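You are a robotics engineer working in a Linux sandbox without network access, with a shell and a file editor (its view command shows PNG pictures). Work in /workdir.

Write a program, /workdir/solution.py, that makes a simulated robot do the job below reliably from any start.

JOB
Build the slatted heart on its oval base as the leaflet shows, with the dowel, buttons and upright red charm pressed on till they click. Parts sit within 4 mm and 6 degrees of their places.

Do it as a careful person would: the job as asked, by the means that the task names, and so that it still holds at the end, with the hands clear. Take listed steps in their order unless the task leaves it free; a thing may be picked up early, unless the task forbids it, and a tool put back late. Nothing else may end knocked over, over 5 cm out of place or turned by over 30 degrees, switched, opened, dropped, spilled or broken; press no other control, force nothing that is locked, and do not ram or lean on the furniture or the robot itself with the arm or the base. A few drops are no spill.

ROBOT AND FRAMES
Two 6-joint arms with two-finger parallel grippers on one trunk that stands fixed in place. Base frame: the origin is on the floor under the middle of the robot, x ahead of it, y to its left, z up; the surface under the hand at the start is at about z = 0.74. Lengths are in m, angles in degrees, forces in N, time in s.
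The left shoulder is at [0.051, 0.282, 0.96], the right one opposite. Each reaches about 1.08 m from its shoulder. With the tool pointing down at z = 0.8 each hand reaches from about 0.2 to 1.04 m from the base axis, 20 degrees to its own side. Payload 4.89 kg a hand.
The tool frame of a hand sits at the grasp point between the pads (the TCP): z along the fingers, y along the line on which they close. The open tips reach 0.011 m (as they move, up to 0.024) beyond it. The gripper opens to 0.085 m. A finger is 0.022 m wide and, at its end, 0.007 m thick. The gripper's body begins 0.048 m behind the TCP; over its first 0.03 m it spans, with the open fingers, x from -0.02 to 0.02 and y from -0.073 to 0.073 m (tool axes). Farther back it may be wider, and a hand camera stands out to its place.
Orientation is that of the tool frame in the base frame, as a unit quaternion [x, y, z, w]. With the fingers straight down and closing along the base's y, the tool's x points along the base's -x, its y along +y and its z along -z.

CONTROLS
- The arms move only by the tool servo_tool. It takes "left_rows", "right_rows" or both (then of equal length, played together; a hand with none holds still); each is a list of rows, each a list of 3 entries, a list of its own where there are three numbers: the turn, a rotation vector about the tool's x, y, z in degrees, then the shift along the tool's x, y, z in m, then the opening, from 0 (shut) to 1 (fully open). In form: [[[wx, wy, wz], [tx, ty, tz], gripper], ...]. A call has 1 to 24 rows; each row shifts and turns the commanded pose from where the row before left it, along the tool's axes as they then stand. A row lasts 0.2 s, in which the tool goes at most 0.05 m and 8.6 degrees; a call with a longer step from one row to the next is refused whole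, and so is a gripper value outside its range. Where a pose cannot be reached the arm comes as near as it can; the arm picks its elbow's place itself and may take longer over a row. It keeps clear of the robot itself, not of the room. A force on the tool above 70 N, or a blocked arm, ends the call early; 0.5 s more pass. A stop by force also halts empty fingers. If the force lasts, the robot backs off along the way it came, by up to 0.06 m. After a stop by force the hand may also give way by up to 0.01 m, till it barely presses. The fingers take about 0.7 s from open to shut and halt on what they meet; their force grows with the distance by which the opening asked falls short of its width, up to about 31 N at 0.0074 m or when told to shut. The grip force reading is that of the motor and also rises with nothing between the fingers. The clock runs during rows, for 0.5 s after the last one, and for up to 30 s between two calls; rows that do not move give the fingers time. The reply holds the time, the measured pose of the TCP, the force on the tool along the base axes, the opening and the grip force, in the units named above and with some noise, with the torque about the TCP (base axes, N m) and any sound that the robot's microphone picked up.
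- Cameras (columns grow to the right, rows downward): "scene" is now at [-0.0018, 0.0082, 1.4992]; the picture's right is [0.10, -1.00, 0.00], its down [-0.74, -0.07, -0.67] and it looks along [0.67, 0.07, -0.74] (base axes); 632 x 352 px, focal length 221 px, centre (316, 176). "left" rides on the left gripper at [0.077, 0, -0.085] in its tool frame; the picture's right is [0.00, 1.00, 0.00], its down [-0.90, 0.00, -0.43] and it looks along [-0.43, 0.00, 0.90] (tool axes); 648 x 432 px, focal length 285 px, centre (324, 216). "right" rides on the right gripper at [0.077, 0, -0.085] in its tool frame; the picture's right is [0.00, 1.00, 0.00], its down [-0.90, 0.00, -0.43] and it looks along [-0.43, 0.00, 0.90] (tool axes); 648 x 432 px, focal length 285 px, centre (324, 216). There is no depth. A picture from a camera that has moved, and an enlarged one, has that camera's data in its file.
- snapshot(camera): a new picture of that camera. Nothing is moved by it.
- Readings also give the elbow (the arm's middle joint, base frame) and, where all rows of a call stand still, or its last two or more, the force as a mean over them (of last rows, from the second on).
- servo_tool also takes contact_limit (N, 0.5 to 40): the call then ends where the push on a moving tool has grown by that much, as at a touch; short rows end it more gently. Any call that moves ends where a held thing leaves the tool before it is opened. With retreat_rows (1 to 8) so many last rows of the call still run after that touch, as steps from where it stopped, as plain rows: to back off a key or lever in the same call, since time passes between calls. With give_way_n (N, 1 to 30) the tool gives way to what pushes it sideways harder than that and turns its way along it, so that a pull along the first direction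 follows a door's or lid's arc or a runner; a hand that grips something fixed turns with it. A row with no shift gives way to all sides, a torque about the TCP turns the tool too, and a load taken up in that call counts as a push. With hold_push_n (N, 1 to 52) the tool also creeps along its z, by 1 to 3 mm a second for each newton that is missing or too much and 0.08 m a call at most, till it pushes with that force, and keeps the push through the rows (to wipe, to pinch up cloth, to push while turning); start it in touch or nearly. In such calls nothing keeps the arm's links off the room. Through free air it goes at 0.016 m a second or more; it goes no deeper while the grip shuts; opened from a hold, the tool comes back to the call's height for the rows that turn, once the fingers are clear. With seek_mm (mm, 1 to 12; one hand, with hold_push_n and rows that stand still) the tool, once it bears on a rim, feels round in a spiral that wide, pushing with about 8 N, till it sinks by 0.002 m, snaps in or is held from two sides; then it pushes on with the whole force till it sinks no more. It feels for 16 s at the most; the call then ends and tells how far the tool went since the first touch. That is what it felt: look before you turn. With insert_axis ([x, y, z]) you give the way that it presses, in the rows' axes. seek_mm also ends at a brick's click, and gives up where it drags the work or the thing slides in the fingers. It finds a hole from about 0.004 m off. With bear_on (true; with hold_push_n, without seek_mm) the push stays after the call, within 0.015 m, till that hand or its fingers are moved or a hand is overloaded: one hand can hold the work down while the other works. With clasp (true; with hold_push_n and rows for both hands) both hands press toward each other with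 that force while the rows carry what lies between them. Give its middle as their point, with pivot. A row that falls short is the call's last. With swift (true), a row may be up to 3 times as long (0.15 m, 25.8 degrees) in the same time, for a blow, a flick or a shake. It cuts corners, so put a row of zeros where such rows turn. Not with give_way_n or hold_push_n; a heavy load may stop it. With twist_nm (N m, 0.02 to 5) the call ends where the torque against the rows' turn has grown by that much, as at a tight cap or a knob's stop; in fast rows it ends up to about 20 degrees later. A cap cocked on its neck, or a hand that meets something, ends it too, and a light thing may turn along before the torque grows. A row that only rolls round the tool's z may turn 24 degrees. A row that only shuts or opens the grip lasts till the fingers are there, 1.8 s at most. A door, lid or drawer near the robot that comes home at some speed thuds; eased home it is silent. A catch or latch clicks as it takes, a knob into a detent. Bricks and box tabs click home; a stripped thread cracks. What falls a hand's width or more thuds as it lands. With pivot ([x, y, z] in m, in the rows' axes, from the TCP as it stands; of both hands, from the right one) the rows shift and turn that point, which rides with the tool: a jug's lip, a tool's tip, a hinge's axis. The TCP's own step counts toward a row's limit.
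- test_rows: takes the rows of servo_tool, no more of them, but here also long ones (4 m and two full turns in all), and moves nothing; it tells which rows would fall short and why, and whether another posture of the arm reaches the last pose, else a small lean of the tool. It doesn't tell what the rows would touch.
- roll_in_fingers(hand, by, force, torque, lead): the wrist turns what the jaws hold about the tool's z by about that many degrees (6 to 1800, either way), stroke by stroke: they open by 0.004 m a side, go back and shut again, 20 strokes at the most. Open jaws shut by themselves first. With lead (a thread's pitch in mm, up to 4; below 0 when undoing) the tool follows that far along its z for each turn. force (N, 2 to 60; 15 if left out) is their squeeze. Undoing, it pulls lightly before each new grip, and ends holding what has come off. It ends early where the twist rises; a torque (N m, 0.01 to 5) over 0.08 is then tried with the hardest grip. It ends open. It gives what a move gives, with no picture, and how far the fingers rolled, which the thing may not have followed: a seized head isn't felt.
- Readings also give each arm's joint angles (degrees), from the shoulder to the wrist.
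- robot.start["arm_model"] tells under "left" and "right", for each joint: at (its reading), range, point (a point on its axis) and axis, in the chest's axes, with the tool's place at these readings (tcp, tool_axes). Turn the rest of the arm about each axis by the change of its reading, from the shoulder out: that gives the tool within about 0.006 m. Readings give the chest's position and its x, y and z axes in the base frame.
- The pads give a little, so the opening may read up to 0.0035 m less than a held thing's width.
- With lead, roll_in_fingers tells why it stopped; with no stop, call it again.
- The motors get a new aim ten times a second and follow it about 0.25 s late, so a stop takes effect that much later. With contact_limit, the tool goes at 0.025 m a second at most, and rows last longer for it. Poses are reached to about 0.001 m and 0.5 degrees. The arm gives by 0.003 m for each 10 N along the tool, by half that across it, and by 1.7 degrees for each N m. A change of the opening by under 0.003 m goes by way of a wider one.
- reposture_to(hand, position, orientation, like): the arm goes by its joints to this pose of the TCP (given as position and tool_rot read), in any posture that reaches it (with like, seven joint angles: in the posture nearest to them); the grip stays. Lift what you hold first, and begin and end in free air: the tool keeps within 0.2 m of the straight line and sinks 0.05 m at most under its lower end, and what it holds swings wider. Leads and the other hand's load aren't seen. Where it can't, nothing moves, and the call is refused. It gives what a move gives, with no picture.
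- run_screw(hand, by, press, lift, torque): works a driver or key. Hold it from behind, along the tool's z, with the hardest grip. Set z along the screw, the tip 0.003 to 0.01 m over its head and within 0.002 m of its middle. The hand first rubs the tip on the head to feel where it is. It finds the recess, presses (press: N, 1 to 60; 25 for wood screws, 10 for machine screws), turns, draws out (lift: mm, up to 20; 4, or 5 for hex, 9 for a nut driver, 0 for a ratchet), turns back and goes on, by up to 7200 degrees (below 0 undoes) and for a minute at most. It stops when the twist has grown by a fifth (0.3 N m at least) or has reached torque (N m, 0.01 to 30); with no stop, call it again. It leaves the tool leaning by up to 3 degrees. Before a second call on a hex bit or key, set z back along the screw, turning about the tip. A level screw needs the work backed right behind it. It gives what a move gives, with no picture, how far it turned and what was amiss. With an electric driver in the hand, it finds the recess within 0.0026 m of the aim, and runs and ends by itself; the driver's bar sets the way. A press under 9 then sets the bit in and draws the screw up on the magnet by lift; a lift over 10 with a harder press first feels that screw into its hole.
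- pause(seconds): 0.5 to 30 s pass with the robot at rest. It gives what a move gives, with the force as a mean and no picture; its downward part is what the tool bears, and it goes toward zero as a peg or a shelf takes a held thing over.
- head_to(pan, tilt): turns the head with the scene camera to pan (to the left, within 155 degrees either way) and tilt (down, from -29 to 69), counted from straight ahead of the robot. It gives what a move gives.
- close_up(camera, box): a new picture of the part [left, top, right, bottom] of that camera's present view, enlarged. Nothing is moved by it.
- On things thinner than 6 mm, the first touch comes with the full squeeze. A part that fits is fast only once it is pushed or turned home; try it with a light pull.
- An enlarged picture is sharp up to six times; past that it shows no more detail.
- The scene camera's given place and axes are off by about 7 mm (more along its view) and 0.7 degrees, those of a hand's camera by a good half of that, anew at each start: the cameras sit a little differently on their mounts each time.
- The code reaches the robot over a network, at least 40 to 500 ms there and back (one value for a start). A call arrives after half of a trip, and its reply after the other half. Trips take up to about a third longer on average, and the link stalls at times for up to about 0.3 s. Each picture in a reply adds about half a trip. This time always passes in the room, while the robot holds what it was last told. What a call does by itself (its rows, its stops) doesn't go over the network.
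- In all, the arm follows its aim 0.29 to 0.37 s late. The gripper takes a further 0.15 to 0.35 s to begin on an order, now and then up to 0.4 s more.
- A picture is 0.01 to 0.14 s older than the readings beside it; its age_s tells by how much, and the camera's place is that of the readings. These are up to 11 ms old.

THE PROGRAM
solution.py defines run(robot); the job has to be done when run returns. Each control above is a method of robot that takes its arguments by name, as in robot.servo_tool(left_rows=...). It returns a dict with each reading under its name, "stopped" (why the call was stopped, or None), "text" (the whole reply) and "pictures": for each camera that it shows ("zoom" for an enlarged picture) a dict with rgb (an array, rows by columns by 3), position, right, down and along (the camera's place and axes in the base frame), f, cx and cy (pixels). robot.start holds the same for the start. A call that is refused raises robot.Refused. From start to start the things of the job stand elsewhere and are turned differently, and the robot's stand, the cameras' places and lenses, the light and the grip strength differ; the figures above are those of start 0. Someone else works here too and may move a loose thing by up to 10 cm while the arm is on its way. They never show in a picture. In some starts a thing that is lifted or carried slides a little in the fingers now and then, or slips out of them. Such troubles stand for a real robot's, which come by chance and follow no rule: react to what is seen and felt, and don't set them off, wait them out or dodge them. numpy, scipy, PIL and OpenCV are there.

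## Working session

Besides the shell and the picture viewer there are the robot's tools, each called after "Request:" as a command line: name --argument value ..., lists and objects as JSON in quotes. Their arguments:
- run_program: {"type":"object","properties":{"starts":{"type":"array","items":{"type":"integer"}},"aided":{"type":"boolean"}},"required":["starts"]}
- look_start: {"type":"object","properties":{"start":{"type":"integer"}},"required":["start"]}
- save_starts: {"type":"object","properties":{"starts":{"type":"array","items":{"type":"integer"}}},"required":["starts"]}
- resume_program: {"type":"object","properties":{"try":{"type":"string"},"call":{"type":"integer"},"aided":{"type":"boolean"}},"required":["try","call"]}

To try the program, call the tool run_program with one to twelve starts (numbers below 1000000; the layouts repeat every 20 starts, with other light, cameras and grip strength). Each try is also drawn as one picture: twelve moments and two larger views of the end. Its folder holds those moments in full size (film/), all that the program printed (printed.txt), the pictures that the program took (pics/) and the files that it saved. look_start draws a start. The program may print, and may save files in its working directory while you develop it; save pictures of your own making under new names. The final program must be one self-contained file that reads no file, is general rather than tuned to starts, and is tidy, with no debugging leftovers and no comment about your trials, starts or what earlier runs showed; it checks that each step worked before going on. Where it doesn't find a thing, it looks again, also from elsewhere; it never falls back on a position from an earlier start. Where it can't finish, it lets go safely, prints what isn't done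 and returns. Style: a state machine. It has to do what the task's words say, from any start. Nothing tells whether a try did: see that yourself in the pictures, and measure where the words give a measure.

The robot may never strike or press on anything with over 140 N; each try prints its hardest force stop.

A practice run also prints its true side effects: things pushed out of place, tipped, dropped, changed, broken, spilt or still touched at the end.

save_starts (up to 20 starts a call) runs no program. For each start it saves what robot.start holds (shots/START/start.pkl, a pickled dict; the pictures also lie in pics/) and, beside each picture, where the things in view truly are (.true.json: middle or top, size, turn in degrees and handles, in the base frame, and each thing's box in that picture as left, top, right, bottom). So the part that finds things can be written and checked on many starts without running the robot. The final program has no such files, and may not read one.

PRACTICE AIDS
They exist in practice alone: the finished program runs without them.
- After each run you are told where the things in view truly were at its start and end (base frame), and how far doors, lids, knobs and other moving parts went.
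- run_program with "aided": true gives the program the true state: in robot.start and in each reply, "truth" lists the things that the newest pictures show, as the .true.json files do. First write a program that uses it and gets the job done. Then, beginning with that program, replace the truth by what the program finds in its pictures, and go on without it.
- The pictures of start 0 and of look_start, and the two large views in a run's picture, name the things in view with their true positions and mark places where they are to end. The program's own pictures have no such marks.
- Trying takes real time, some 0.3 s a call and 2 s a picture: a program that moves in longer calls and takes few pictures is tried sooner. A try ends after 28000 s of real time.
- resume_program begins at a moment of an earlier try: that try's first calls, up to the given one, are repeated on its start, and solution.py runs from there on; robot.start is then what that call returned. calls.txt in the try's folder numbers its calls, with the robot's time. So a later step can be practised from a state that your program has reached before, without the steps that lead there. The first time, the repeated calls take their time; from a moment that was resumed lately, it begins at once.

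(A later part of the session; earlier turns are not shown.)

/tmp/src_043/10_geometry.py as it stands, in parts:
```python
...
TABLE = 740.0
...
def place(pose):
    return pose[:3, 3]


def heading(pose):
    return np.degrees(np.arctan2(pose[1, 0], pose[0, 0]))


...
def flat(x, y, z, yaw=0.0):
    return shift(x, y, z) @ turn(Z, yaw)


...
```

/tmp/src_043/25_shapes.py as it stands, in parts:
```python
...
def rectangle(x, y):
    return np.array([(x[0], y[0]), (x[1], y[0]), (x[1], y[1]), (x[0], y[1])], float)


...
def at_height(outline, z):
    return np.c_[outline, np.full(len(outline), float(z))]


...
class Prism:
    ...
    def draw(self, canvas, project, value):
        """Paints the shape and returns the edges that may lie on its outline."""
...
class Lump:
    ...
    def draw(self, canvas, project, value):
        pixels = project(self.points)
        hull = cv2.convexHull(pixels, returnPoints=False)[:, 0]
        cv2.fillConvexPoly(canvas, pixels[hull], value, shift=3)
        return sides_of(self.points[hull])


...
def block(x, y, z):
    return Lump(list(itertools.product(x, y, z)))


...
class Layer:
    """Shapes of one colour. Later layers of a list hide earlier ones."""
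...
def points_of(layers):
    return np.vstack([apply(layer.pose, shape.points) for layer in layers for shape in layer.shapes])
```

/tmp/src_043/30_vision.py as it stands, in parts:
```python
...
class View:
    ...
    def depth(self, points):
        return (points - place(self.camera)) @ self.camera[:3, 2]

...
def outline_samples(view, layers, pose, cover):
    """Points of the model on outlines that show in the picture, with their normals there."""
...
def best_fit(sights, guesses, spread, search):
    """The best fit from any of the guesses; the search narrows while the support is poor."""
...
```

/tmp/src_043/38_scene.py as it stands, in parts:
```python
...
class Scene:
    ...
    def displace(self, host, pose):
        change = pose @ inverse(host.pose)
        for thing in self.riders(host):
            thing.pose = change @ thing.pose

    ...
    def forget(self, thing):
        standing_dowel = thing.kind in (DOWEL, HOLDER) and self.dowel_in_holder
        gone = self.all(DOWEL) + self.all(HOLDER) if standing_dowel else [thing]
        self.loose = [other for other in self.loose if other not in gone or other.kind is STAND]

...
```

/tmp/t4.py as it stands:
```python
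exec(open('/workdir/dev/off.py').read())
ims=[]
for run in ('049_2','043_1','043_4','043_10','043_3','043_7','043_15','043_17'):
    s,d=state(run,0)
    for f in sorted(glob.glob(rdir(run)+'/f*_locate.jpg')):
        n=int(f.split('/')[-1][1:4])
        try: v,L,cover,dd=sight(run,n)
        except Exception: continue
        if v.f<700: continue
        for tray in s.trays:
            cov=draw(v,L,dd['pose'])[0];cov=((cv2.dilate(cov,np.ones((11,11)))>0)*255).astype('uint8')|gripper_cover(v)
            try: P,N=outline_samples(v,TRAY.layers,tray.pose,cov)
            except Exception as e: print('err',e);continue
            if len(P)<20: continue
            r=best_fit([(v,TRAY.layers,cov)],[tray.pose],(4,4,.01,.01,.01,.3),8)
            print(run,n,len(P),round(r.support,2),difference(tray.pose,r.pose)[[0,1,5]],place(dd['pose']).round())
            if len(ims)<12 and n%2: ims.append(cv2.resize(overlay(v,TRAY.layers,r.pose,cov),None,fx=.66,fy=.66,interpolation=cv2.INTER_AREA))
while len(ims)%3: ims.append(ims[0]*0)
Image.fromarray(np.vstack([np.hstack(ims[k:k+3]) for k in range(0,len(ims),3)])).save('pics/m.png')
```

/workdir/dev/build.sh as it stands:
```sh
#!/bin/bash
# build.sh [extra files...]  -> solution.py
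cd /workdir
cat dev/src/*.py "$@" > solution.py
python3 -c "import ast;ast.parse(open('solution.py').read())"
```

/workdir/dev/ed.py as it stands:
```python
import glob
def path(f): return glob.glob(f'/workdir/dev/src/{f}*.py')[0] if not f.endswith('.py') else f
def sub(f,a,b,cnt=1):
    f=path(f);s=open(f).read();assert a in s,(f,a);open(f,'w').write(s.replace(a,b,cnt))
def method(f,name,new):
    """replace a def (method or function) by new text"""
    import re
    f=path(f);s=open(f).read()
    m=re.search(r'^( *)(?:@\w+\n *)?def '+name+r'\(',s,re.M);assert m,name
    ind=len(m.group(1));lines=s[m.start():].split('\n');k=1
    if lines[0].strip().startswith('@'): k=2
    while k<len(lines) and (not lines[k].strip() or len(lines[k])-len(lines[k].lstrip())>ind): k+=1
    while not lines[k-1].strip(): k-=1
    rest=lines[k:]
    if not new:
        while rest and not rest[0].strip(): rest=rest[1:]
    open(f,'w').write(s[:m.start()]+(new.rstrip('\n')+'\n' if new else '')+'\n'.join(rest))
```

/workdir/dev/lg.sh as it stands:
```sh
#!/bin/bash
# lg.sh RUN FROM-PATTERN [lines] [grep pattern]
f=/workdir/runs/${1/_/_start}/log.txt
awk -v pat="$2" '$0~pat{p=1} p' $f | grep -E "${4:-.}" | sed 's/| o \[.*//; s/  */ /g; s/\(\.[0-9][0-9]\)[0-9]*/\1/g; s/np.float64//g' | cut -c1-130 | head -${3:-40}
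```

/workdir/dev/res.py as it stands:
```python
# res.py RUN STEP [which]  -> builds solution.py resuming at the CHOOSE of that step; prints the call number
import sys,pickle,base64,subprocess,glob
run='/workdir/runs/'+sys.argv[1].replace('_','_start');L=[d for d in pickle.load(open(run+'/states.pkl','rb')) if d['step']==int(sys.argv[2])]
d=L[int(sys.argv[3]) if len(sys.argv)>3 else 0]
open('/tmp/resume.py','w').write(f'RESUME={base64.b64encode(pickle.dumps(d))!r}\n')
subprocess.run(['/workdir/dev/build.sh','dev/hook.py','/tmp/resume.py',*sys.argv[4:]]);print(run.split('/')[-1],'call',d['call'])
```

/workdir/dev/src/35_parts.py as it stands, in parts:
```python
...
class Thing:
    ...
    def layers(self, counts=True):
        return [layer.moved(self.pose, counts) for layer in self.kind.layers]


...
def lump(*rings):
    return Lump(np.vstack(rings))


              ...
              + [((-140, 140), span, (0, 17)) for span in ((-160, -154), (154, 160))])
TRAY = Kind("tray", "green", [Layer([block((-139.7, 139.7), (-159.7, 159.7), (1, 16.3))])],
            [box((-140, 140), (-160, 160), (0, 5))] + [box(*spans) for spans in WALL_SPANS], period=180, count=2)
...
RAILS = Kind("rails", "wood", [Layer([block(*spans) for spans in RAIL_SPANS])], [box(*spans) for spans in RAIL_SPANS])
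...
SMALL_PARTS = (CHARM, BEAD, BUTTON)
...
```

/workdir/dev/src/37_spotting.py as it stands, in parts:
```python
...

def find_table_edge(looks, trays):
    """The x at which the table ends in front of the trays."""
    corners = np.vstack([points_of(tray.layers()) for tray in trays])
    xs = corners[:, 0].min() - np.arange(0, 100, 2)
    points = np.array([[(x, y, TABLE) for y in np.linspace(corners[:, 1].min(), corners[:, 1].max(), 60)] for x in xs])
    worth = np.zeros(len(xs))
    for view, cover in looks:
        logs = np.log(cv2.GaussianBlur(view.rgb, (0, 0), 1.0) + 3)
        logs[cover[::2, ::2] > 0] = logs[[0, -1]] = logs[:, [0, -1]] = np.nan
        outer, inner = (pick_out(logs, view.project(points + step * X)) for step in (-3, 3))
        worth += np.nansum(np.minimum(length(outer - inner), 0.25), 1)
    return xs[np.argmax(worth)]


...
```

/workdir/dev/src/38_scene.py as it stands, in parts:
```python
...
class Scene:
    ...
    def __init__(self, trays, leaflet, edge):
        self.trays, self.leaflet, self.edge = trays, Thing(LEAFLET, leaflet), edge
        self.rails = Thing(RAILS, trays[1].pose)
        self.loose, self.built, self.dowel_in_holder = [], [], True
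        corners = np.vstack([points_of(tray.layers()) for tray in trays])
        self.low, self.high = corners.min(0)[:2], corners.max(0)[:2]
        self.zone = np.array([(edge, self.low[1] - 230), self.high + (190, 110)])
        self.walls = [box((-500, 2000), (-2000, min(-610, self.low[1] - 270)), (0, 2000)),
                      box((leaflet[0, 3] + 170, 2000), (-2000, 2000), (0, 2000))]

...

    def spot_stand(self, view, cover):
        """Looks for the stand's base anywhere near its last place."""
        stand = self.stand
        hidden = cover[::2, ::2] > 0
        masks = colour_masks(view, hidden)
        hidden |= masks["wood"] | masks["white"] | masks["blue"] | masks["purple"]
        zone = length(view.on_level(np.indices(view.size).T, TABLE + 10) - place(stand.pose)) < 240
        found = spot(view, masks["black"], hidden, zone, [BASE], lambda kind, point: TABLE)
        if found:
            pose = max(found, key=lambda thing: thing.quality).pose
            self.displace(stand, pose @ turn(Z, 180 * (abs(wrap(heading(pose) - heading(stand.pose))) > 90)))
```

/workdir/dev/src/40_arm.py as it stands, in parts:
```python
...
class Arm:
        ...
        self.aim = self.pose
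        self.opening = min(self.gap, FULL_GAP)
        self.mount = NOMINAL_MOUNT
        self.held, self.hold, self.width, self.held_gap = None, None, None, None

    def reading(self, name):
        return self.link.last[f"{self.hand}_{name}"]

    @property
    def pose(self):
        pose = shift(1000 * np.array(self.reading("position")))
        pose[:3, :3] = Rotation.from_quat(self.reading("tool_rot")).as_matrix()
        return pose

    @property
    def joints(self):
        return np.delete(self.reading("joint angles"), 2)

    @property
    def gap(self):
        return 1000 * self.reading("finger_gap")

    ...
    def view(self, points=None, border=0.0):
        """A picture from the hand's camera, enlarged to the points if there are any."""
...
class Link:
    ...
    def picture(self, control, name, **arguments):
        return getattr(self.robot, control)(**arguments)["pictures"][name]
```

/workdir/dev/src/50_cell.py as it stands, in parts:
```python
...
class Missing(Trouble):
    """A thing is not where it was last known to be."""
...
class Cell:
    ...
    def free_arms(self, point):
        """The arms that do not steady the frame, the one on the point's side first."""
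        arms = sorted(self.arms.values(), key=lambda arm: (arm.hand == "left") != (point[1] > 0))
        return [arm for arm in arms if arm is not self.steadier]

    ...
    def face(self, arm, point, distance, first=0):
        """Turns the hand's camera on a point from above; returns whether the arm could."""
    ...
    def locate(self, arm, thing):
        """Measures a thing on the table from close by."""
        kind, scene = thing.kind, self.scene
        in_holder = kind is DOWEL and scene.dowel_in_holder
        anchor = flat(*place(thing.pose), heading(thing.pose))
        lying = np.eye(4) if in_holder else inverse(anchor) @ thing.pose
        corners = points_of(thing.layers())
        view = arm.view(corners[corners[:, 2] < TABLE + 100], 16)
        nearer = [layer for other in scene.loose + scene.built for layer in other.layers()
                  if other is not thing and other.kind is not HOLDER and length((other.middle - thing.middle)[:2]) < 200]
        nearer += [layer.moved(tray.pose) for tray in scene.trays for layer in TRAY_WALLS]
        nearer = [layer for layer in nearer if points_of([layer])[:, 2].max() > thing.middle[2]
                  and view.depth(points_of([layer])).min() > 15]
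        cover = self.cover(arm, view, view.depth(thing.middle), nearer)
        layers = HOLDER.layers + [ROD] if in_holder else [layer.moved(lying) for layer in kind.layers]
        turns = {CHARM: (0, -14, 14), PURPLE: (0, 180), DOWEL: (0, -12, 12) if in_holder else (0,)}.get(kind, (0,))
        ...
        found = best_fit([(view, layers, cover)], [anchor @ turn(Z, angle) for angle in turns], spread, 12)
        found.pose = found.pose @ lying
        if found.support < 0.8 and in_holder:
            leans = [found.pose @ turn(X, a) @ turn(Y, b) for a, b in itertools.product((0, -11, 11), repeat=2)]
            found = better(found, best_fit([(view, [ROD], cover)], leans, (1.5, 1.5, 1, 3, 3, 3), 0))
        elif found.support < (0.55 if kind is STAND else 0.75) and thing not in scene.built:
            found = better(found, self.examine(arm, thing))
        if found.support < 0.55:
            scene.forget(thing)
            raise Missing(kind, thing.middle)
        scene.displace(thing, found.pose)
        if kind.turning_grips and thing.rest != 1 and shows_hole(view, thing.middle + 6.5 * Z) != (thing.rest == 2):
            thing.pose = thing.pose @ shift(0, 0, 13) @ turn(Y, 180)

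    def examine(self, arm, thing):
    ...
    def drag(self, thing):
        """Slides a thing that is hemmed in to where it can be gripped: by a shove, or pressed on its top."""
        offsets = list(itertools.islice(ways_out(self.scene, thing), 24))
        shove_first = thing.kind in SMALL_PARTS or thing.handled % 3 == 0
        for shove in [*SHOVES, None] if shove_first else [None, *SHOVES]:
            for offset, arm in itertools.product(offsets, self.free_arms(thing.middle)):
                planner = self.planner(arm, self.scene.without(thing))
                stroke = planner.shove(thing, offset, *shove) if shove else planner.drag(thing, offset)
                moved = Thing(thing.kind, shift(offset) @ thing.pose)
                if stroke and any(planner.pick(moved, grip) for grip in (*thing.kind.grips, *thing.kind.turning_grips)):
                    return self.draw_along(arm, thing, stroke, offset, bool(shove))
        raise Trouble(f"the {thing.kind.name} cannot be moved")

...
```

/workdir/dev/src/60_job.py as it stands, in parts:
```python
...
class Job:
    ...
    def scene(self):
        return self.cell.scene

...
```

View /workdir/pics/m.png

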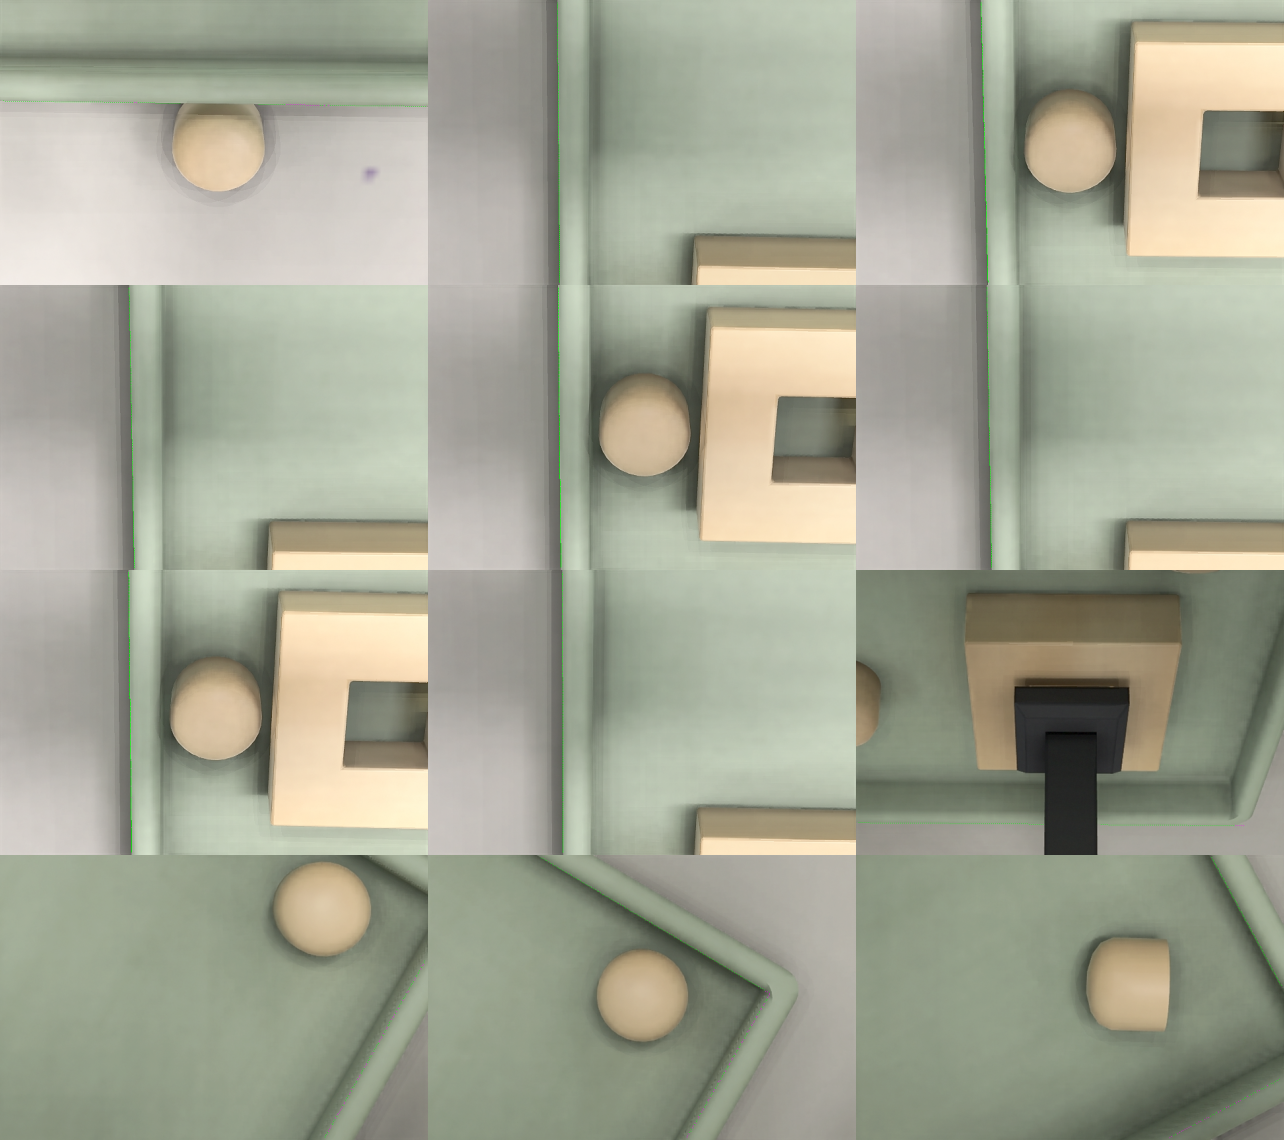

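```bash
cd /workdir; cat > /tmp/e3.py <<'E'
exec(open('/workdir/dev/ed.py').read())
sub('37','''def find_table_edge(''','''def greenness(view):
    """The view with all but the trays' hue taken out, so that shadows make no edges."""
    logs = np.log(cv2.GaussianBlur(view.rgb, (0, 0), 2.0) + 3)
    painted = copy.copy(view)
    painted.rgb = np.dstack([900 * (logs[..., 1] - logs[..., ::2].mean(2))] * 3)
    return painted


def find_table_edge(''')
E
python /tmp/e3.py; sed -i 's/r=best_fit(\[(v,TRAY/r=best_fit([(greenness(v),TRAY/; s/if len(ims)<12 and n%2:/if len(ims)<12 and run!="049_2" and n%2 and len(P)>130:/' /tmp/t4.py; python /tmp/t4.py | awk 'NR%2==0' | pr -2 -t -w 150
```

```text
049_2 6 373 1.0 [ 3.08	0.   -0.77] [ 549. -425.  745.]			   043_10 100 226 0.91 [-0.49 -0.03  0.04] [ 288. -312.	 746.]
049_2 11 358 1.0 [ 3.07 -0.   -0.77] [ 549. -425.  745.]		   043_10 102 227 0.91 [-0.49 -0.06  0.02] [ 288. -311.	 746.]
049_2 16 360 1.0 [ 3.08	 0.   -0.8 ] [ 549. -425.  745.]		   043_10 104 229 0.9 [-0.57 -0.01  0.02] [ 288. -311.	746.]
049_2 21 359 1.0 [ 3.19 -0.   -0.77] [ 549. -425.  745.]		   043_10 109 228 0.9 [-0.36 -0.11  0.03] [ 288. -311.	746.]
049_2 26 354 1.0 [ 3.17 -0.   -0.79] [ 549. -426.  745.]		   043_10 114 228 0.91 [-0.44 -0.03  0.02] [ 288. -311.	 746.]
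049_2 31 366 1.0 [ 3.26 -0.   -0.83] [ 548. -426.  745.]		   043_10 119 230 0.9 [-0.68 -0.17  0.02] [ 288. -310.	746.]
049_2 36 358 1.0 [ 3.21	 0.   -0.84] [ 549. -426.  745.]		   043_10 124 226 0.91 [-0.59 -0.3   0.03] [ 288. -310.	 745.]
043_1 1 166 0.97 [-2.72 -0.   -0.14] [ 550. -389.  745.]		   043_10 129 229 0.9 [-0.66 -0.22  0.02] [ 288. -310.	745.]
043_1 7 84 1.0 [0.17 0.64 0.03] [ 567. -186.  745.]			   043_10 135 131 0.96 [ 0.   -0.    0.07] [ 288. -309.	 744.]
043_1 12 81 1.0 [0.31 0.69 0.03] [ 565. -185.  746.]			   043_10 137 71 1.0 [-0.52  0.16 -0.08] [ 303. -308.  744.]
043_1 17 89 1.0 [-0.77	0.43  0.02] [ 565. -182.  745.]			   043_10 142 229 0.92 [-0.55 -0.3   0.02] [ 287. -309.	 746.]
043_1 94 132 0.8 [ 0.15 -0.   -0.07] [ 432. -467.  740.]		   043_3 14 130 1.0 [0.	  0.94 0.12] [ 594. -315.  740.]
043_4 1 169 0.95 [ 0.	-0.51  0.  ] [ 900. -340.  745.]		   043_3 75 35 1.0 [0.13 0.   0.02] [ 778. -357.  745.]
043_4 15 132 0.94 [ 0.84  0.   -0.09] [911. -80. 740.]			   043_7 13 22 0.0 [0. 0. 0.] [588. -44. 740.]
043_4 59 214 1.0 [ 0.	 1.14 -0.09] [ 603. -244.  740.]		   043_7 28 68 1.0 [ 0.4   0.	-0.09] [594.  91. 740.]
043_4 91 214 1.0 [ 0.13 -0.   -0.09] [ 763. -120.  745.]		   043_7 95 214 1.0 [0.6  0.   0.16] [ 718. -400.  740.]
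043_4 102 193 1.0 [-1.13  1.47 -0.14] [ 649. -354.  753.]		   043_15 15 127 1.0 [-1.39 -0.	   0.11] [ 390. -349.  745.]
043_4 107 258 0.94 [-0.04  0.92 -0.11] [ 642. -369.  745.]		   043_15 25 153 0.99 [-1.72  0.   -0.05] [ 398. -422.	740.]
043_4 115 256 0.94 [-0.08  0.64 -0.15] [ 642. -369.  745.]		   043_15 87 141 1.0 [ 0.   -0.05  0.09] [ 253. -262.  740.]
043_10 1 169 0.96 [-2.02  0.	0.16] [ 550. -290.  745.]		   043_17 1 169 0.95 [-1.28 -0.	   0.13] [ 600. -489.  745.]
043_10 7 127 1.0 [ 0.	-0.46  0.07] [ 550. -206.  745.]		   043_17 10 512 0.96 [-0.16 -2.43  0.26] [ 571. -226.	741.]
043_10 79 134 1.0 [-0.79 -0.	0.05] [496. -79. 745.]			   043_17 27 335 0.81 [ 2.27 -0.    0.08] [ 368. -219.	740.]
043_10 90 225 0.91 [-0.29  0.13	 0.06] [ 289. -312.  745.]		   043_17 33 134 0.97 [ 0.14 -0.37  0.07] [ 557. -131.	740.]
043_10 95 227 0.89 [-0.47 -0.07	 0.09] [ 289. -312.  745.]		   043_17 101 102 0.98 [ 0.94  0.37 -0.03] [ 317. -537.	 740.]
```

View /workdir/pics/m.png

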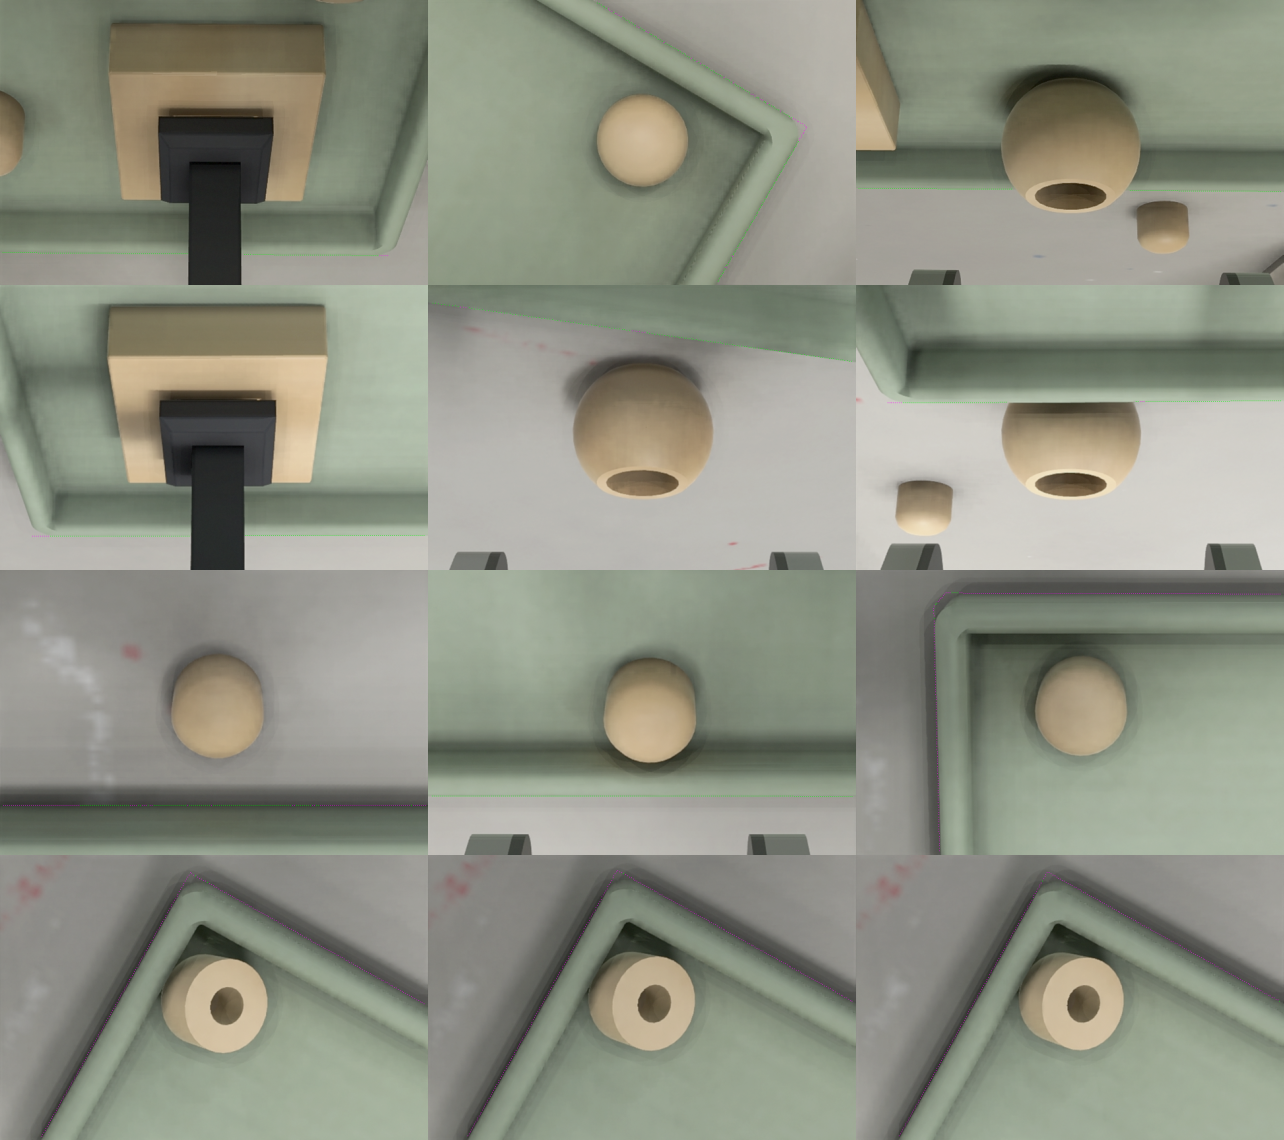

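```bash
cd /workdir; cat > /tmp/e3.py <<'E'
exec(open('/workdir/dev/ed.py').read())
sub('37','900 * (logs','450 * (logs')
sub('35','[Layer([block((-139.7, 139.7), (-159.7, 159.7), (1, 16.3))])]','''[Layer([lump(*(at_height(rectangle((inset - 140, 140 - inset), (inset - 160, 160 - inset)), z)
                                        for inset, z in ((0.2, 1), (0.2, 14), (1, 16), (3, 17))))])]''')
sub('38','''        self.rails = Thing(RAILS, trays[1].pose)
''','')
sub('38','''    @property
    def stand(self):''','''    @property
    def rails(self):
        return Thing(RAILS, self.trays[1].pose)

    @property
    def stand(self):''')
sub('38','''    def spot_stand(''','''    def measure_trays(self, view, cover):
        """Corrects the places of the trays whose rims show in a close picture."""
        near = [layer for thing in self.loose for layer in thing.layers() if view.depth(points_of([layer])).min() > 15]
        cover = np.maximum(cover, 255 * (cv2.dilate(draw(view, near, np.eye(4))[0], np.ones((11, 11))) > 0)).astype(np.uint8)
        for tray in self.trays:
            if len(outline_samples(view, TRAY.layers, tray.pose, cover)[0]) > 50:
                found = best_fit([(greenness(view), TRAY.layers, cover)], [tray.pose], (4, 4, 0.01, 0.01, 0.01, 0.3), 8)
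                if found.support > 0.8:
                    tray.pose = flat(*place(found.pose)[:2], TABLE, heading(found.pose))

    def spot_stand(''')
sub('50','view = arm.view(corners[corners[:, 2] < TABLE + 100], 16)','view = arm.view(corners[corners[:, 2] < TABLE + 100], 22 if kind in SMALL_PARTS else 16)')
sub('50','''            scene.forget(thing)
            raise Missing(kind, thing.middle)
        scene.displace(thing, found.pose)
''','''            scene.forget(thing)
            raise Missing(kind, thing.middle)
        scene.displace(thing, found.pose)
        if kind in SMALL_PARTS:
            scene.measure_trays(view, self.cover(arm, view, view.depth(thing.middle)))
''')
sub('50','''        offsets = list(itertools.islice(ways_out''','''        looker = next((arm for arm in self.free_arms(thing.middle) if self.face(arm, thing.middle, 240)), None)
        if looker:
            self.locate(looker, thing)
        offsets = list(itertools.islice(ways_out''')
E
python /tmp/e3.py; python /tmp/t4.py | awk 'NR%3==0 || $2==1' | pr -2 -t -w 150;  python dev/res.py 049_2 16 0
```

```text
049_2 1 169 1.0 [ 2.56	0.   -0.74] [ 503. -149.  740.]			   043_10 95 226 0.89 [-0.25 -0.    0.09] [ 289. -312.	745.]
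049_2 7 259 1.0 [ 3.14	0.   -0.81] [ 520. -423.  745.]			   043_10 101 226 0.9 [-0.23  0.12  0.03] [ 288. -312.	746.]
049_2 16 354 1.0 [ 3.12	 0.   -0.8 ] [ 549. -425.  745.]		   043_10 104 228 0.9 [-0.34  0.04  0.02] [ 288. -311.	746.]
049_2 22 260 1.0 [ 3.19 -0.   -0.81] [ 520. -423.  745.]		   043_10 110 94 1.0 [ 0.06  0.6  -0.16] [ 305. -306.  746.]
049_2 31 361 1.0 [ 3.34	 0.   -0.83] [ 548. -426.  745.]		   043_10 119 230 0.89 [-0.44 -0.1   0.02] [ 288. -310.	 746.]
049_2 37 253 1.0 [ 3.08	 0.   -0.88] [ 520. -423.  745.]		   043_10 125 79 1.0 [ 0.07  0.37 -0.16] [ 304. -310.  745.]
043_1 1 168 0.98 [-1.54 -0.5  -0.14] [ 550. -389.  745.]		   043_10 135 131 0.96 [ 0.   -0.09  0.07] [ 288. -309.	 744.]
043_1 7 88 0.99 [-0.04	1.11  0.03] [ 567. -186.  745.]			   043_10 141 230 0.9 [-0.23 -0.3  -0.01] [ 287. -309.	746.]
043_1 16 216 0.91 [-0.64  1.21	0.03] [ 571. -171.  745.]		   043_3 1 168 0.96 [-0.   0.6	0.1] [ 900. -340.  745.]
043_1 94 133 0.78 [ 0.06 -0.   -0.1 ] [ 432. -467.  740.]		   043_3 14 131 1.0 [-0.    1.04  0.11] [ 594. -315.  740.]
043_4 1 173 0.98 [-2.2	 0.69  0.01] [ 900. -340.  745.]		   043_7 1 168 0.97 [-2.05 -1.07 -0.13] [ 799. -340.  745.]
043_4 9 170 1.0 [-0.95 -0.    0.02] [ 702. -431.  740.]			   043_7 57 80 0.99 [-0.   -0.21  0.18] [ 496. -139.  740.]
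043_4 59 213 1.0 [-0.	 1.24 -0.09] [ 603. -244.  740.]		   043_15 1 169 0.98 [-0.83 -1.86  0.05] [ 550. -339.  745.]
043_4 97 282 0.91 [ 0.16  1.08 -0.24] [ 644. -360.  745.]		   043_15 15 135 1.0 [-0.46  0.	   0.11] [ 390. -349.  745.]
043_4 107 257 0.93 [-0.14  1.02 -0.11] [ 642. -369.  745.]		   043_15 80 214 1.0 [-0.09 -0.	   0.06] [417. -80. 740.]
043_4 119 256 0.93 [-0.12  0.56 -0.1 ] [ 642. -369.  745.]		   043_17 1 170 0.98 [-0.1  -1.75  0.13] [ 600. -489.  745.]
043_10 1 171 0.98 [-0.82 -1.39	0.16] [ 550. -290.  745.]		   043_17 21 198 1.0 [ 0.55 -0.04 -0.01] [ 378. -299.  745.]
043_10 7 133 1.0 [-0.	 0.4   0.07] [ 550. -206.  745.]		   043_17 33 143 0.94 [0.04 0.49 0.07] [ 557. -131.  740.]
043_10 84 214 0.94 [-1.04  0.	 0.02] [ 416. -316.  745.]		   043_17 106 159 0.71 [0.   0.52 0.19] [ 298. -308.  740.]
049_start2 call 699
```

Request:
resume_program --try "049_start2" --call 699

```text
start 2: the program ran to its end; ended at 1440 s after 107 calls; force stops 0; side effects: none; picture: runs/050_start2/film.png
truly, at the start (base frame, m): oval base middle [0.35, 0.04, 0.749], turned -114.0 degrees; large bead middle [0.529, -0.273, 0.757], turned -139.0 degrees; large bead middle [0.245, -0.251, 0.752], turned -105.0 degrees; large bead middle [0.441, -0.198, 0.757], turned -83.0 degrees; batten frame middle [0.568, 0.017, 0.756], turned 1.0 degrees; white slat middle [0.513, 0.317, 0.756], turned -93.0 degrees; blue slat middle [0.378, 0.322, 0.756], turned -93.0 degrees; purple slat middle [0.438, 0.32, 0.76], turned -93.0 degrees; black slat middle [0.308, 0.326, 0.756], turned -93.0 degrees; square dowel middle [0.55, -0.39, 0.844], turned -90.0 degrees; wooden button middle [0.55, -0.421, 0.752], turned 138.0 degrees; wooden button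 middle [0.64, -0.383, 0.747], turned -10.0 degrees; wooden button middle [0.539, -0.111, 0.747], turned -94.0 degrees; red heart charm middle [0.546, -0.213, 0.751], turned 33.0 degrees; slat tray middle [0.413, 0.321, 0.748], turned -93.0 degrees; heart leaflet middle [0.778, 0.053, 0.873], turned -102.0 degrees
truly, at the end (base frame, m): oval base middle [0.544, 0.055, 0.749], turned -92.0 degrees; large bead middle [0.543, 0.055, 0.8], turned -136.0 degrees; large bead middle [0.543, 0.055, 0.823], turned -167.0 degrees; large bead middle [0.544, 0.054, 0.777], turned -87.0 degrees; batten frame middle [0.536, 0.055, 0.953], turned -92.0 degrees; white slat middle [0.533, 0.056, 0.873], turned -92.0 degrees; blue slat middle [0.531, 0.055, 0.926], turned -92.0 degrees; purple slat middle [0.526, 0.055, 0.965], turned -92.0 degrees; black slat middle [0.529, 0.055, 1.016], turned -92.0 degrees; square dowel middle [0.543, 0.055, 0.844], turned 178.0 degrees; wooden button middle [0.521, 0.029, 0.892], turned -91.0 degrees; wooden button middle [0.523, 0.083, 0.893], turned 95.0 degrees; wooden button middle [0.522, 0.083, 0.926], turned 92.0 degrees; wooden button middle [0.518, 0.028, 1.009], turned 87.0 degrees; wooden button middle [0.522, 0.083, 0.965], turned 90.0 degrees; wooden button middle [0.521, 0.029, 0.926], turned -94.0 degrees
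solution.py:2518: RuntimeWarning: invalid value encountered in power
  v,layers,cover=sights[-1];im=(255*(v.rgb/255)**.75).astype('uint8')
solution.py:2518: RuntimeWarning: invalid value encountered in cast
  v,layers,cover=sights[-1];im=(255*(v.rgb/255)**.75).astype('uint8')
END step 18 calls 806 t 1439.7
```

```bash
cd /workdir; dev/lg.sh 050_2 '== choose' 50; python dev/res.py 043_4 16 0
```

```text
== choose step 16 #699 t1216.9 cpu0
== shift step 16 #699 t1216.9 cpu5
 fit1 #709 locate s0.96 d [-0.16 0.18 0. 0. 0. -0. ] at [ 549. -425.5 745. ]
 fit2 #709 measure_trays s1.00 d [ 3.37 0. 0. 0. 0. -0.75] at [ 434.5 -299.1 740. ]
hole 1.1
 fit3 #711 locate s0.95 d [-0.24 0.14 0. 0. 0. 0. ] at [ 548.7 -425.4 745. ]
hole 1.01
 gap 0.0 -> 0.0
 #718 t1266.4 r n15 p [ 559.2 -426.1 778.4] F [0.2, 0.2, 0.8] g 0.0 
 #719 t1272.0 r n24 p [ 512.8 -425.2 777.9] F [0.9, 0.2, -0.6] g 0.0 
 #720 t1273.7 r n5 p [ 502.4 -425. 777.9] F [0.4, -0.8, 0.7] g 0.0 
 fit4 #723 locate s0.95 d [ 1.56 -0.42 0. -0. 0. 0. ] at [ 493.6 -425.3 745. ]
hole 1.04
== choose step 16 #723 t1277.4 cpu12
== fetch step 16 #723 t1277.4 cpu16
 fit5 #726 locate s0.88 d [ 1. 4.94 -0. -0. 0. -0.87] at [543.5 55.9 740. ]
 #730 t1298.5 l n9 p [554.3 53.8 956.2] F [-0.2, 0.7, 0.1] g 0.08 
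 gap 58.0 -> 0.06
 fit6 #737 locate s0.98 d [-0.03 0.03 0. -0. -0. -0. ] at [ 493.5 -425.2 745. ]
 fit7 #737 measure_trays s1.00 d [-0.57 -0. 0. -0. -0. -0.03] at [ 434.5 -298.6 740. ]
hole 1.07
 #744 t1320.7 r n7 p [ 495.3 -418.3 771.5] F [-0.1, 1.1, 0.2] g 0.02 
 gap 6.0 -> 0.01
== mount step 16 #747 t1325.0 cpu17
 fit8 #752 measure_hold s0.55 d [-0.99 0.05 -0. 0. 0.06 -0. ] at [472.6 29.4 885.7]
 fit9 #752 measure_hold s0.97 d [-1.26 0. -2.11 -0. 0.15 0. ] at [470.7 29.8 886.7]
 fit10 #753 measure_host s0.84 d [ 0.91 -1.12 0.67 1.18 -0.29 -0.02] at [551.9 54.4 952.9]
 fit11 #754 measure_host s0.77 d [-0.06 0.63 -0. 0. 0. 0. ] at [551.9 54.5 953.5]
 #757 t1345.2 r n13 p [501.4 28. 884.5] F [0.1, -0.1, 1.6] g 0.01 
 #760 t1350.5 r n5 p [504.5 27.9 884.8] F [-4.6, 1.2, 5.2] g 0.01 snap 
== check step 16 #763 t1355.5 cpu18
 fit12 #764 misfit s0.96 d [ 0.21 0.06 0.92 -0.03 0.06 -0. ] at [526.9 28.5 892.6]
misfit [0.2 0.1]
== choose step 17 #764 t1355.5 cpu19
== fetch step 17 #764 t1355.5 cpu19
 fit13 #769 locate s0.98 d [-2.33 -3.9 0. -0. 0. -3.82] at [ 546.9 -217.8 745. ]
 fit14 #769 measure_trays s1.00 d [-0.12 0.28 0. 0. 0. -0.06] at [ 434.8 -298.4 740. ]
hole 1.1
 #776 t1379.4 r n12 p [ 547.1 -217.7 771.4] F [-0.1, -0.4, -0.4] g 0.04 
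 gap 19.7 -> 0.03
== mount step 17 #779 t1383.7 cpu20
 fit15 #783 measure_hold s0.95 d [-0.09 0.39 -0.02 -0. -0.23 0.02] at [469.5 -9.9 964.7]
 fit16 #784 measure_host s0.81 d [-0.04 -0.63 0.66 0.29 0.36 -0.28] at [533. 55.4 965. ]
 fit17 #785 measure_host s0.63 d [-0.12 -0.26 0. -0. -0. 0. ] at [533. 55.5 964.7]
 #788 t1402.0 r n14 p [495.6 -14.1 963.2] F [-0.8, 0.1, 0.0] g 0.03 
 #791 t1407.3 r n5 p [498.7 -14.3 963.1] F [-1.3, -1.4, 0.7] g 0.03 snap 
== check step 17 #794 t1411.6 cpu21
 fit18 #795 misfit s0.95 d [ 0.34 0.09 -0.01 0. 0.05 -0.36] at [524.2 -14.5 964.2]
misfit [0.3 0.4]
== choose step 18 #795 t1411.6 cpu21
043_start4 call 665
```

Request:
resume_program --try "043_start4" --call 665

```text
start 4: the program ran to its end; ended at 1487 s after 123 calls; force stops 0; side effects: none; picture: runs/051_start4/film.png
truly, at the start (base frame, m): oval base middle [0.846, 0.048, 0.749], turned -87.0 degrees; large bead middle [0.911, -0.081, 0.752], turned -31.0 degrees; large bead middle [0.702, -0.43, 0.752], turned 64.0 degrees; large bead middle [1.056, -0.256, 0.752], turned -119.0 degrees; batten frame middle [0.679, -0.02, 0.756], turned -104.0 degrees; white slat middle [0.886, 0.347, 0.756], turned -103.0 degrees; blue slat middle [0.754, 0.377, 0.756], turned -103.0 degrees; purple slat middle [0.813, 0.363, 0.76], turned -103.0 degrees; black slat middle [0.685, 0.392, 0.756], turned -103.0 degrees; square dowel middle [0.9, -0.34, 0.844], turned -90.0 degrees; wooden button middle [0.956, -0.013, 0.747], turned 111.0 degrees; wooden button middle [0.734, -0.327, 0.752], turned 178.0 degrees; wooden button middle [0.603, -0.244, 0.747], turned -117.0 degrees; wooden button middle [0.644, -0.36, 0.752], turned 66.0 degrees; wooden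 button middle [0.691, 0.096, 0.747], turned 23.0 degrees; wooden button middle [0.763, -0.12, 0.752], turned 177.0 degrees
truly, at the end (base frame, m): oval base middle [0.667, 0.011, 0.749], turned -89.0 degrees; large bead middle [0.667, 0.01, 0.8], turned -25.0 degrees; large bead middle [0.667, 0.011, 0.777], turned -126.0 degrees; large bead middle [0.667, 0.011, 0.823], turned -47.0 degrees; batten frame middle [0.66, 0.011, 0.953], turned -90.0 degrees; white slat middle [0.656, 0.011, 0.873], turned -90.0 degrees; blue slat middle [0.655, 0.011, 0.926], turned -90.0 degrees; purple slat middle [0.65, 0.012, 0.965], turned -90.0 degrees; black slat middle [0.653, 0.011, 1.016], turned -90.0 degrees; square dowel middle [0.667, 0.011, 0.844], turned 0.0 degrees; wooden button middle [0.645, -0.016, 0.926], turned -89.0 degrees; wooden button middle [0.643, -0.016, 1.009], turned 60.0 degrees; wooden button middle [0.643, 0.038, 1.009], turned -89.0 degrees; wooden button middle [0.646, -0.015, 0.892], turned 91.0 degrees; wooden button middle [0.645, 0.038, 0.927], turned 91.0 degrees; wooden button middle [0.646, 0.039, 0.893], turned -89.0 degrees
solution.py:2518: RuntimeWarning: invalid value encountered in power
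  v,layers,cover=sights[-1];im=(255*(v.rgb/255)**.75).astype('uint8')
solution.py:2518: RuntimeWarning: invalid value encountered in cast
  v,layers,cover=sights[-1];im=(255*(v.rgb/255)**.75).astype('uint8')
END step 18 calls 788 t 1486.5
```

```bash
cd /workdir; dev/lg.sh 051_4 '== choose' 30; python dev/res.py 043_10 16 0
```

```text
== choose step 16 #665 t1242.2 cpu1
== shift step 16 #665 t1242.2 cpu6
 fit1 #674 locate s0.90 d [-0.96 1.83 0. -0. 0. -0. ] at [ 644.2 -359.8 745. ]
 fit2 #674 measure_trays s0.92 d [-0.12 0.76 0. 0. 0. -0.09] at [ 785.1 -245.3 740. ]
hole 1.07
 fit3 #676 locate s1.00 d [ 0.3 0.12 0. -0. -0. 0. ] at [ 644.5 -359.7 745. ]
 fit4 #676 measure_trays s0.98 d [ 0.06 0.07 0. 0. 0. -0.05] at [ 785.1 -245.3 740. ]
hole 1.04
 gap 0.0 -> 0.00
 #683 t1285.2 r n15 p [ 644.3 -363.9 776.8] F [-0.5, -0.3, 0.0] g 0.00 
 #684 t1288.2 r n11 p [ 658.2 -351.2 778.3] F [-1.5, -2.1, 3.6] g 0.00 
 fit5 #687 locate s1.00 d [-1.97 -0.93 0. -0. 0. -0. ] at [ 655.6 -348.5 745. ]
 fit6 #687 measure_trays s0.98 d [ 0.29 -0.09 0. -0. -0. -0.02] at [ 785. -245.6 740. ]
hole 1.03
== choose step 16 #687 t1291.5 cpu9
== fetch step 16 #687 t1291.5 cpu13
 fit7 #690 locate s0.78 d [-0.33 8.35 -0. -0. 0. -0.73] at [666.5 10.9 740. ]
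 #696 t1318.7 l n9 p [675. 11.3 966.9] F [0.0, 0.0, -0.1] g 0.08 
 gap 58.0 -> 0.06
 fit8 #703 locate s0.79 d [ 0.02 0.12 0. 0. -0. 0. ] at [ 655.7 -348.3 745. ]
 fit9 #703 measure_trays s0.95 d [-0.27 0. -0. -0. 0. 0.05] at [ 785. -245.4 740. ]
hole 1.06
 #708 t1338.0 r n7 p [ 661.1 -349.6 771.9] F [0.1, 0.2, -0.7] g 0.02 
 gap 6.0 -> 0.01
== mount step 16 #711 t1342.1 cpu14
 fit10 #713 measure_hold s0.54 d [ 0.49 0.04 0. 0. 0.01 -0. ] at [596.2 -19.2 895.6]
 fit11 #713 measure_hold s0.98 d [ 0.08 0.12 -3.81 -0.01 0.11 0. ] at [592.5 -19.1 894.3]
 fit12 #714 measure_host s0.81 d [-0.03 -1.38 1.64 0.73 0.32 -0.18] at [674.2 11.2 952.6]
 fit13 #715 measure_host s0.70 d [-0.59 0.28 -0. 0. -0. -0. ] at [674.2 11.8 952.9]
 #721 t1357.8 r n14 p [625.1 -14.7 898.9] F [-1.0, -1.9, -0.5] g 0.01 
043_start10 call 561
```

Request:
resume_program --try "043_start10" --call 561

```text
start 10: the program ran to its end; ended at 1299 s after 176 calls; force stops 0; side effects: none; picture: runs/052_start10/film.png
truly, at the start (base frame, m): oval base middle [0.528, 0.156, 0.749], turned -72.0 degrees; large bead middle [0.62, 0.004, 0.752], turned -16.0 degrees; large bead middle [0.55, -0.206, 0.757], turned 167.0 degrees; large bead middle [0.391, 0.14, 0.752], turned 126.0 degrees; batten frame middle [0.277, 0.171, 0.756], turned 173.0 degrees; white slat middle [0.548, 0.422, 0.756], turned -91.0 degrees; blue slat middle [0.413, 0.424, 0.756], turned -91.0 degrees; purple slat middle [0.473, 0.423, 0.76], turned -91.0 degrees; black slat middle [0.342, 0.425, 0.756], turned -91.0 degrees; square dowel middle [0.55, -0.29, 0.844], turned -90.0 degrees; wooden button middle [0.46, -0.194, 0.752], turned -94.0 degrees; wooden button middle [0.427, -0.389, 0.747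], turned 92.0 degrees; wooden button middle [0.462, -0.299, 0.752], turned 162.0 degrees; wooden button middle [0.416, -0.316, 0.752], turned -9.0 degrees; wooden button middle [0.243, -0.262, 0.747], turned -22.0 degrees; wooden button middle [0.289, -0.312, 0.752], turned -128.0 degrees
truly, at the end (base frame, m): oval base middle [0.556, 0.17, 0.749], turned -98.0 degrees; large bead middle [0.556, 0.169, 0.8], turned -24.0 degrees; large bead middle [0.557, 0.17, 0.777], turned 153.0 degrees; large bead middle [0.556, 0.17, 0.823], turned 104.0 degrees; batten frame middle [0.549, 0.171, 0.953], turned -98.0 degrees; white slat middle [0.545, 0.172, 0.873], turned -98.0 degrees; blue slat middle [0.544, 0.172, 0.926], turned -98.0 degrees; purple slat middle [0.539, 0.172, 0.965], turned -98.0 degrees; black slat middle [0.542, 0.172, 1.016], turned -98.0 degrees; square dowel middle [0.556, 0.17, 0.844], turned 83.0 degrees; wooden button middle [0.529, 0.147, 1.009], turned -99.0 degrees; wooden button middle [0.53, 0.147, 0.965], turned 81.0 degrees; wooden button middle [0.537, 0.2, 0.965], turned 83.0 degrees; wooden button middle [0.539, 0.2, 0.892], turned 82.0 degrees; wooden button middle [0.538, 0.2, 0.926], turned -101.0 degrees; wooden button middle [0.532, 0.147, 0.892], turned 80.0 degrees
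solution.py:2518: RuntimeWarning: invalid value encountered in power
  v,layers,cover=sights[-1];im=(255*(v.rgb/255)**.75).astype('uint8')
solution.py:2518: RuntimeWarning: invalid value encountered in cast
  v,layers,cover=sights[-1];im=(255*(v.rgb/255)**.75).astype('uint8')
END step 18 calls 737 t 1299.2
```

```bash
cd /workdir; dev/lg.sh 052_10 '== choose' 30
```

```text
== choose step 16 #561 t965.4 cpu1
== shift step 16 #561 t965.4 cpu6
 fit1 #571 locate s0.98 d [ 0.56 0.29 0. -0. 0. 0. ] at [ 289.4 -312.1 745. ]
 fit2 #571 measure_trays s0.93 d [-0.47 0.65 0. 0. -0. 0.09] at [ 435.2 -195.6 740. ]
hole 1.07
 fit3 #575 locate s0.95 d [-0.53 0.19 0. -0. 0. 0. ] at [ 288.9 -311.9 745. ]
 fit4 #575 measure_trays s0.97 d [-1.77 0.8 -0. -0. 0. 0.22] at [ 436. -193.8 740. ]
hole 1.16
 gap 0.0 -> 0.00
 #579 t1014.5 l n15 p [ 291.6 -314.3 776.4] F [1.2, -0.7, 0.5] g 0.00 
 #580 t1017.6 l n11 p [ 291.8 -295.4 777. ] F [0.2, 0.4, -0.3] g 0.00 STOP row 11 
 fit5 #583 locate s0.92 d [ 0.28 -0.37 0. -0. 0. 0. ] at [ 289.1 -293.6 745. ]
 fit6 #583 measure_trays s0.98 d [ 0.33 0.45 0. 0. -0. -0.07] at [ 436.5 -194.1 740. ]
hole 1.07
== choose step 16 #583 t1021.0 cpu10
== fetch step 16 #583 t1021.0 cpu14
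 fit7 #585 locate s0.68 d [-6.04 2.38 -0. -0. 0. -5.85] at [554.9 170. 740. ]
 #590 t1041.9 l n9 p [566.4 168.6 955.7] F [-0.6, -0.9, -0.1] g 0.08 
 gap 58.0 -> 0.06
 fit8 #597 locate s1.00 d [ 0.2 0.17 0. -0. -0. -0. ] at [ 289.3 -293.4 745. ]
 fit9 #597 measure_trays s1.00 d [ 0. -1.71 0. -0. -0. -0.22] at [ 434.8 -194.1 740. ]
hole 1.09
Could not pick the next part up: the button cannot be gripped like that where it lies.
== recover step 16 #597 t1051.9 cpu16
== choose step 16 #597 t1051.9 cpu16
== shift step 16 #597 t1051.9 cpu21
 fit10 #604 locate s1.00 d [-0.07 -0.06 0. 0. 0. -0. ] at [ 289.2 -293.5 745. ]
 fit11 #604 measure_trays s0.92 d [ 1.06 0.29 0. -0. 0. 0.13] at [ 435.1 -195.2 740. ]
hole 1.03
 #611 t1082.7 l n7 p [ 295.3 -292.8 771.4] F [-1.1, 0.8, 0.2] g 0.02 
```

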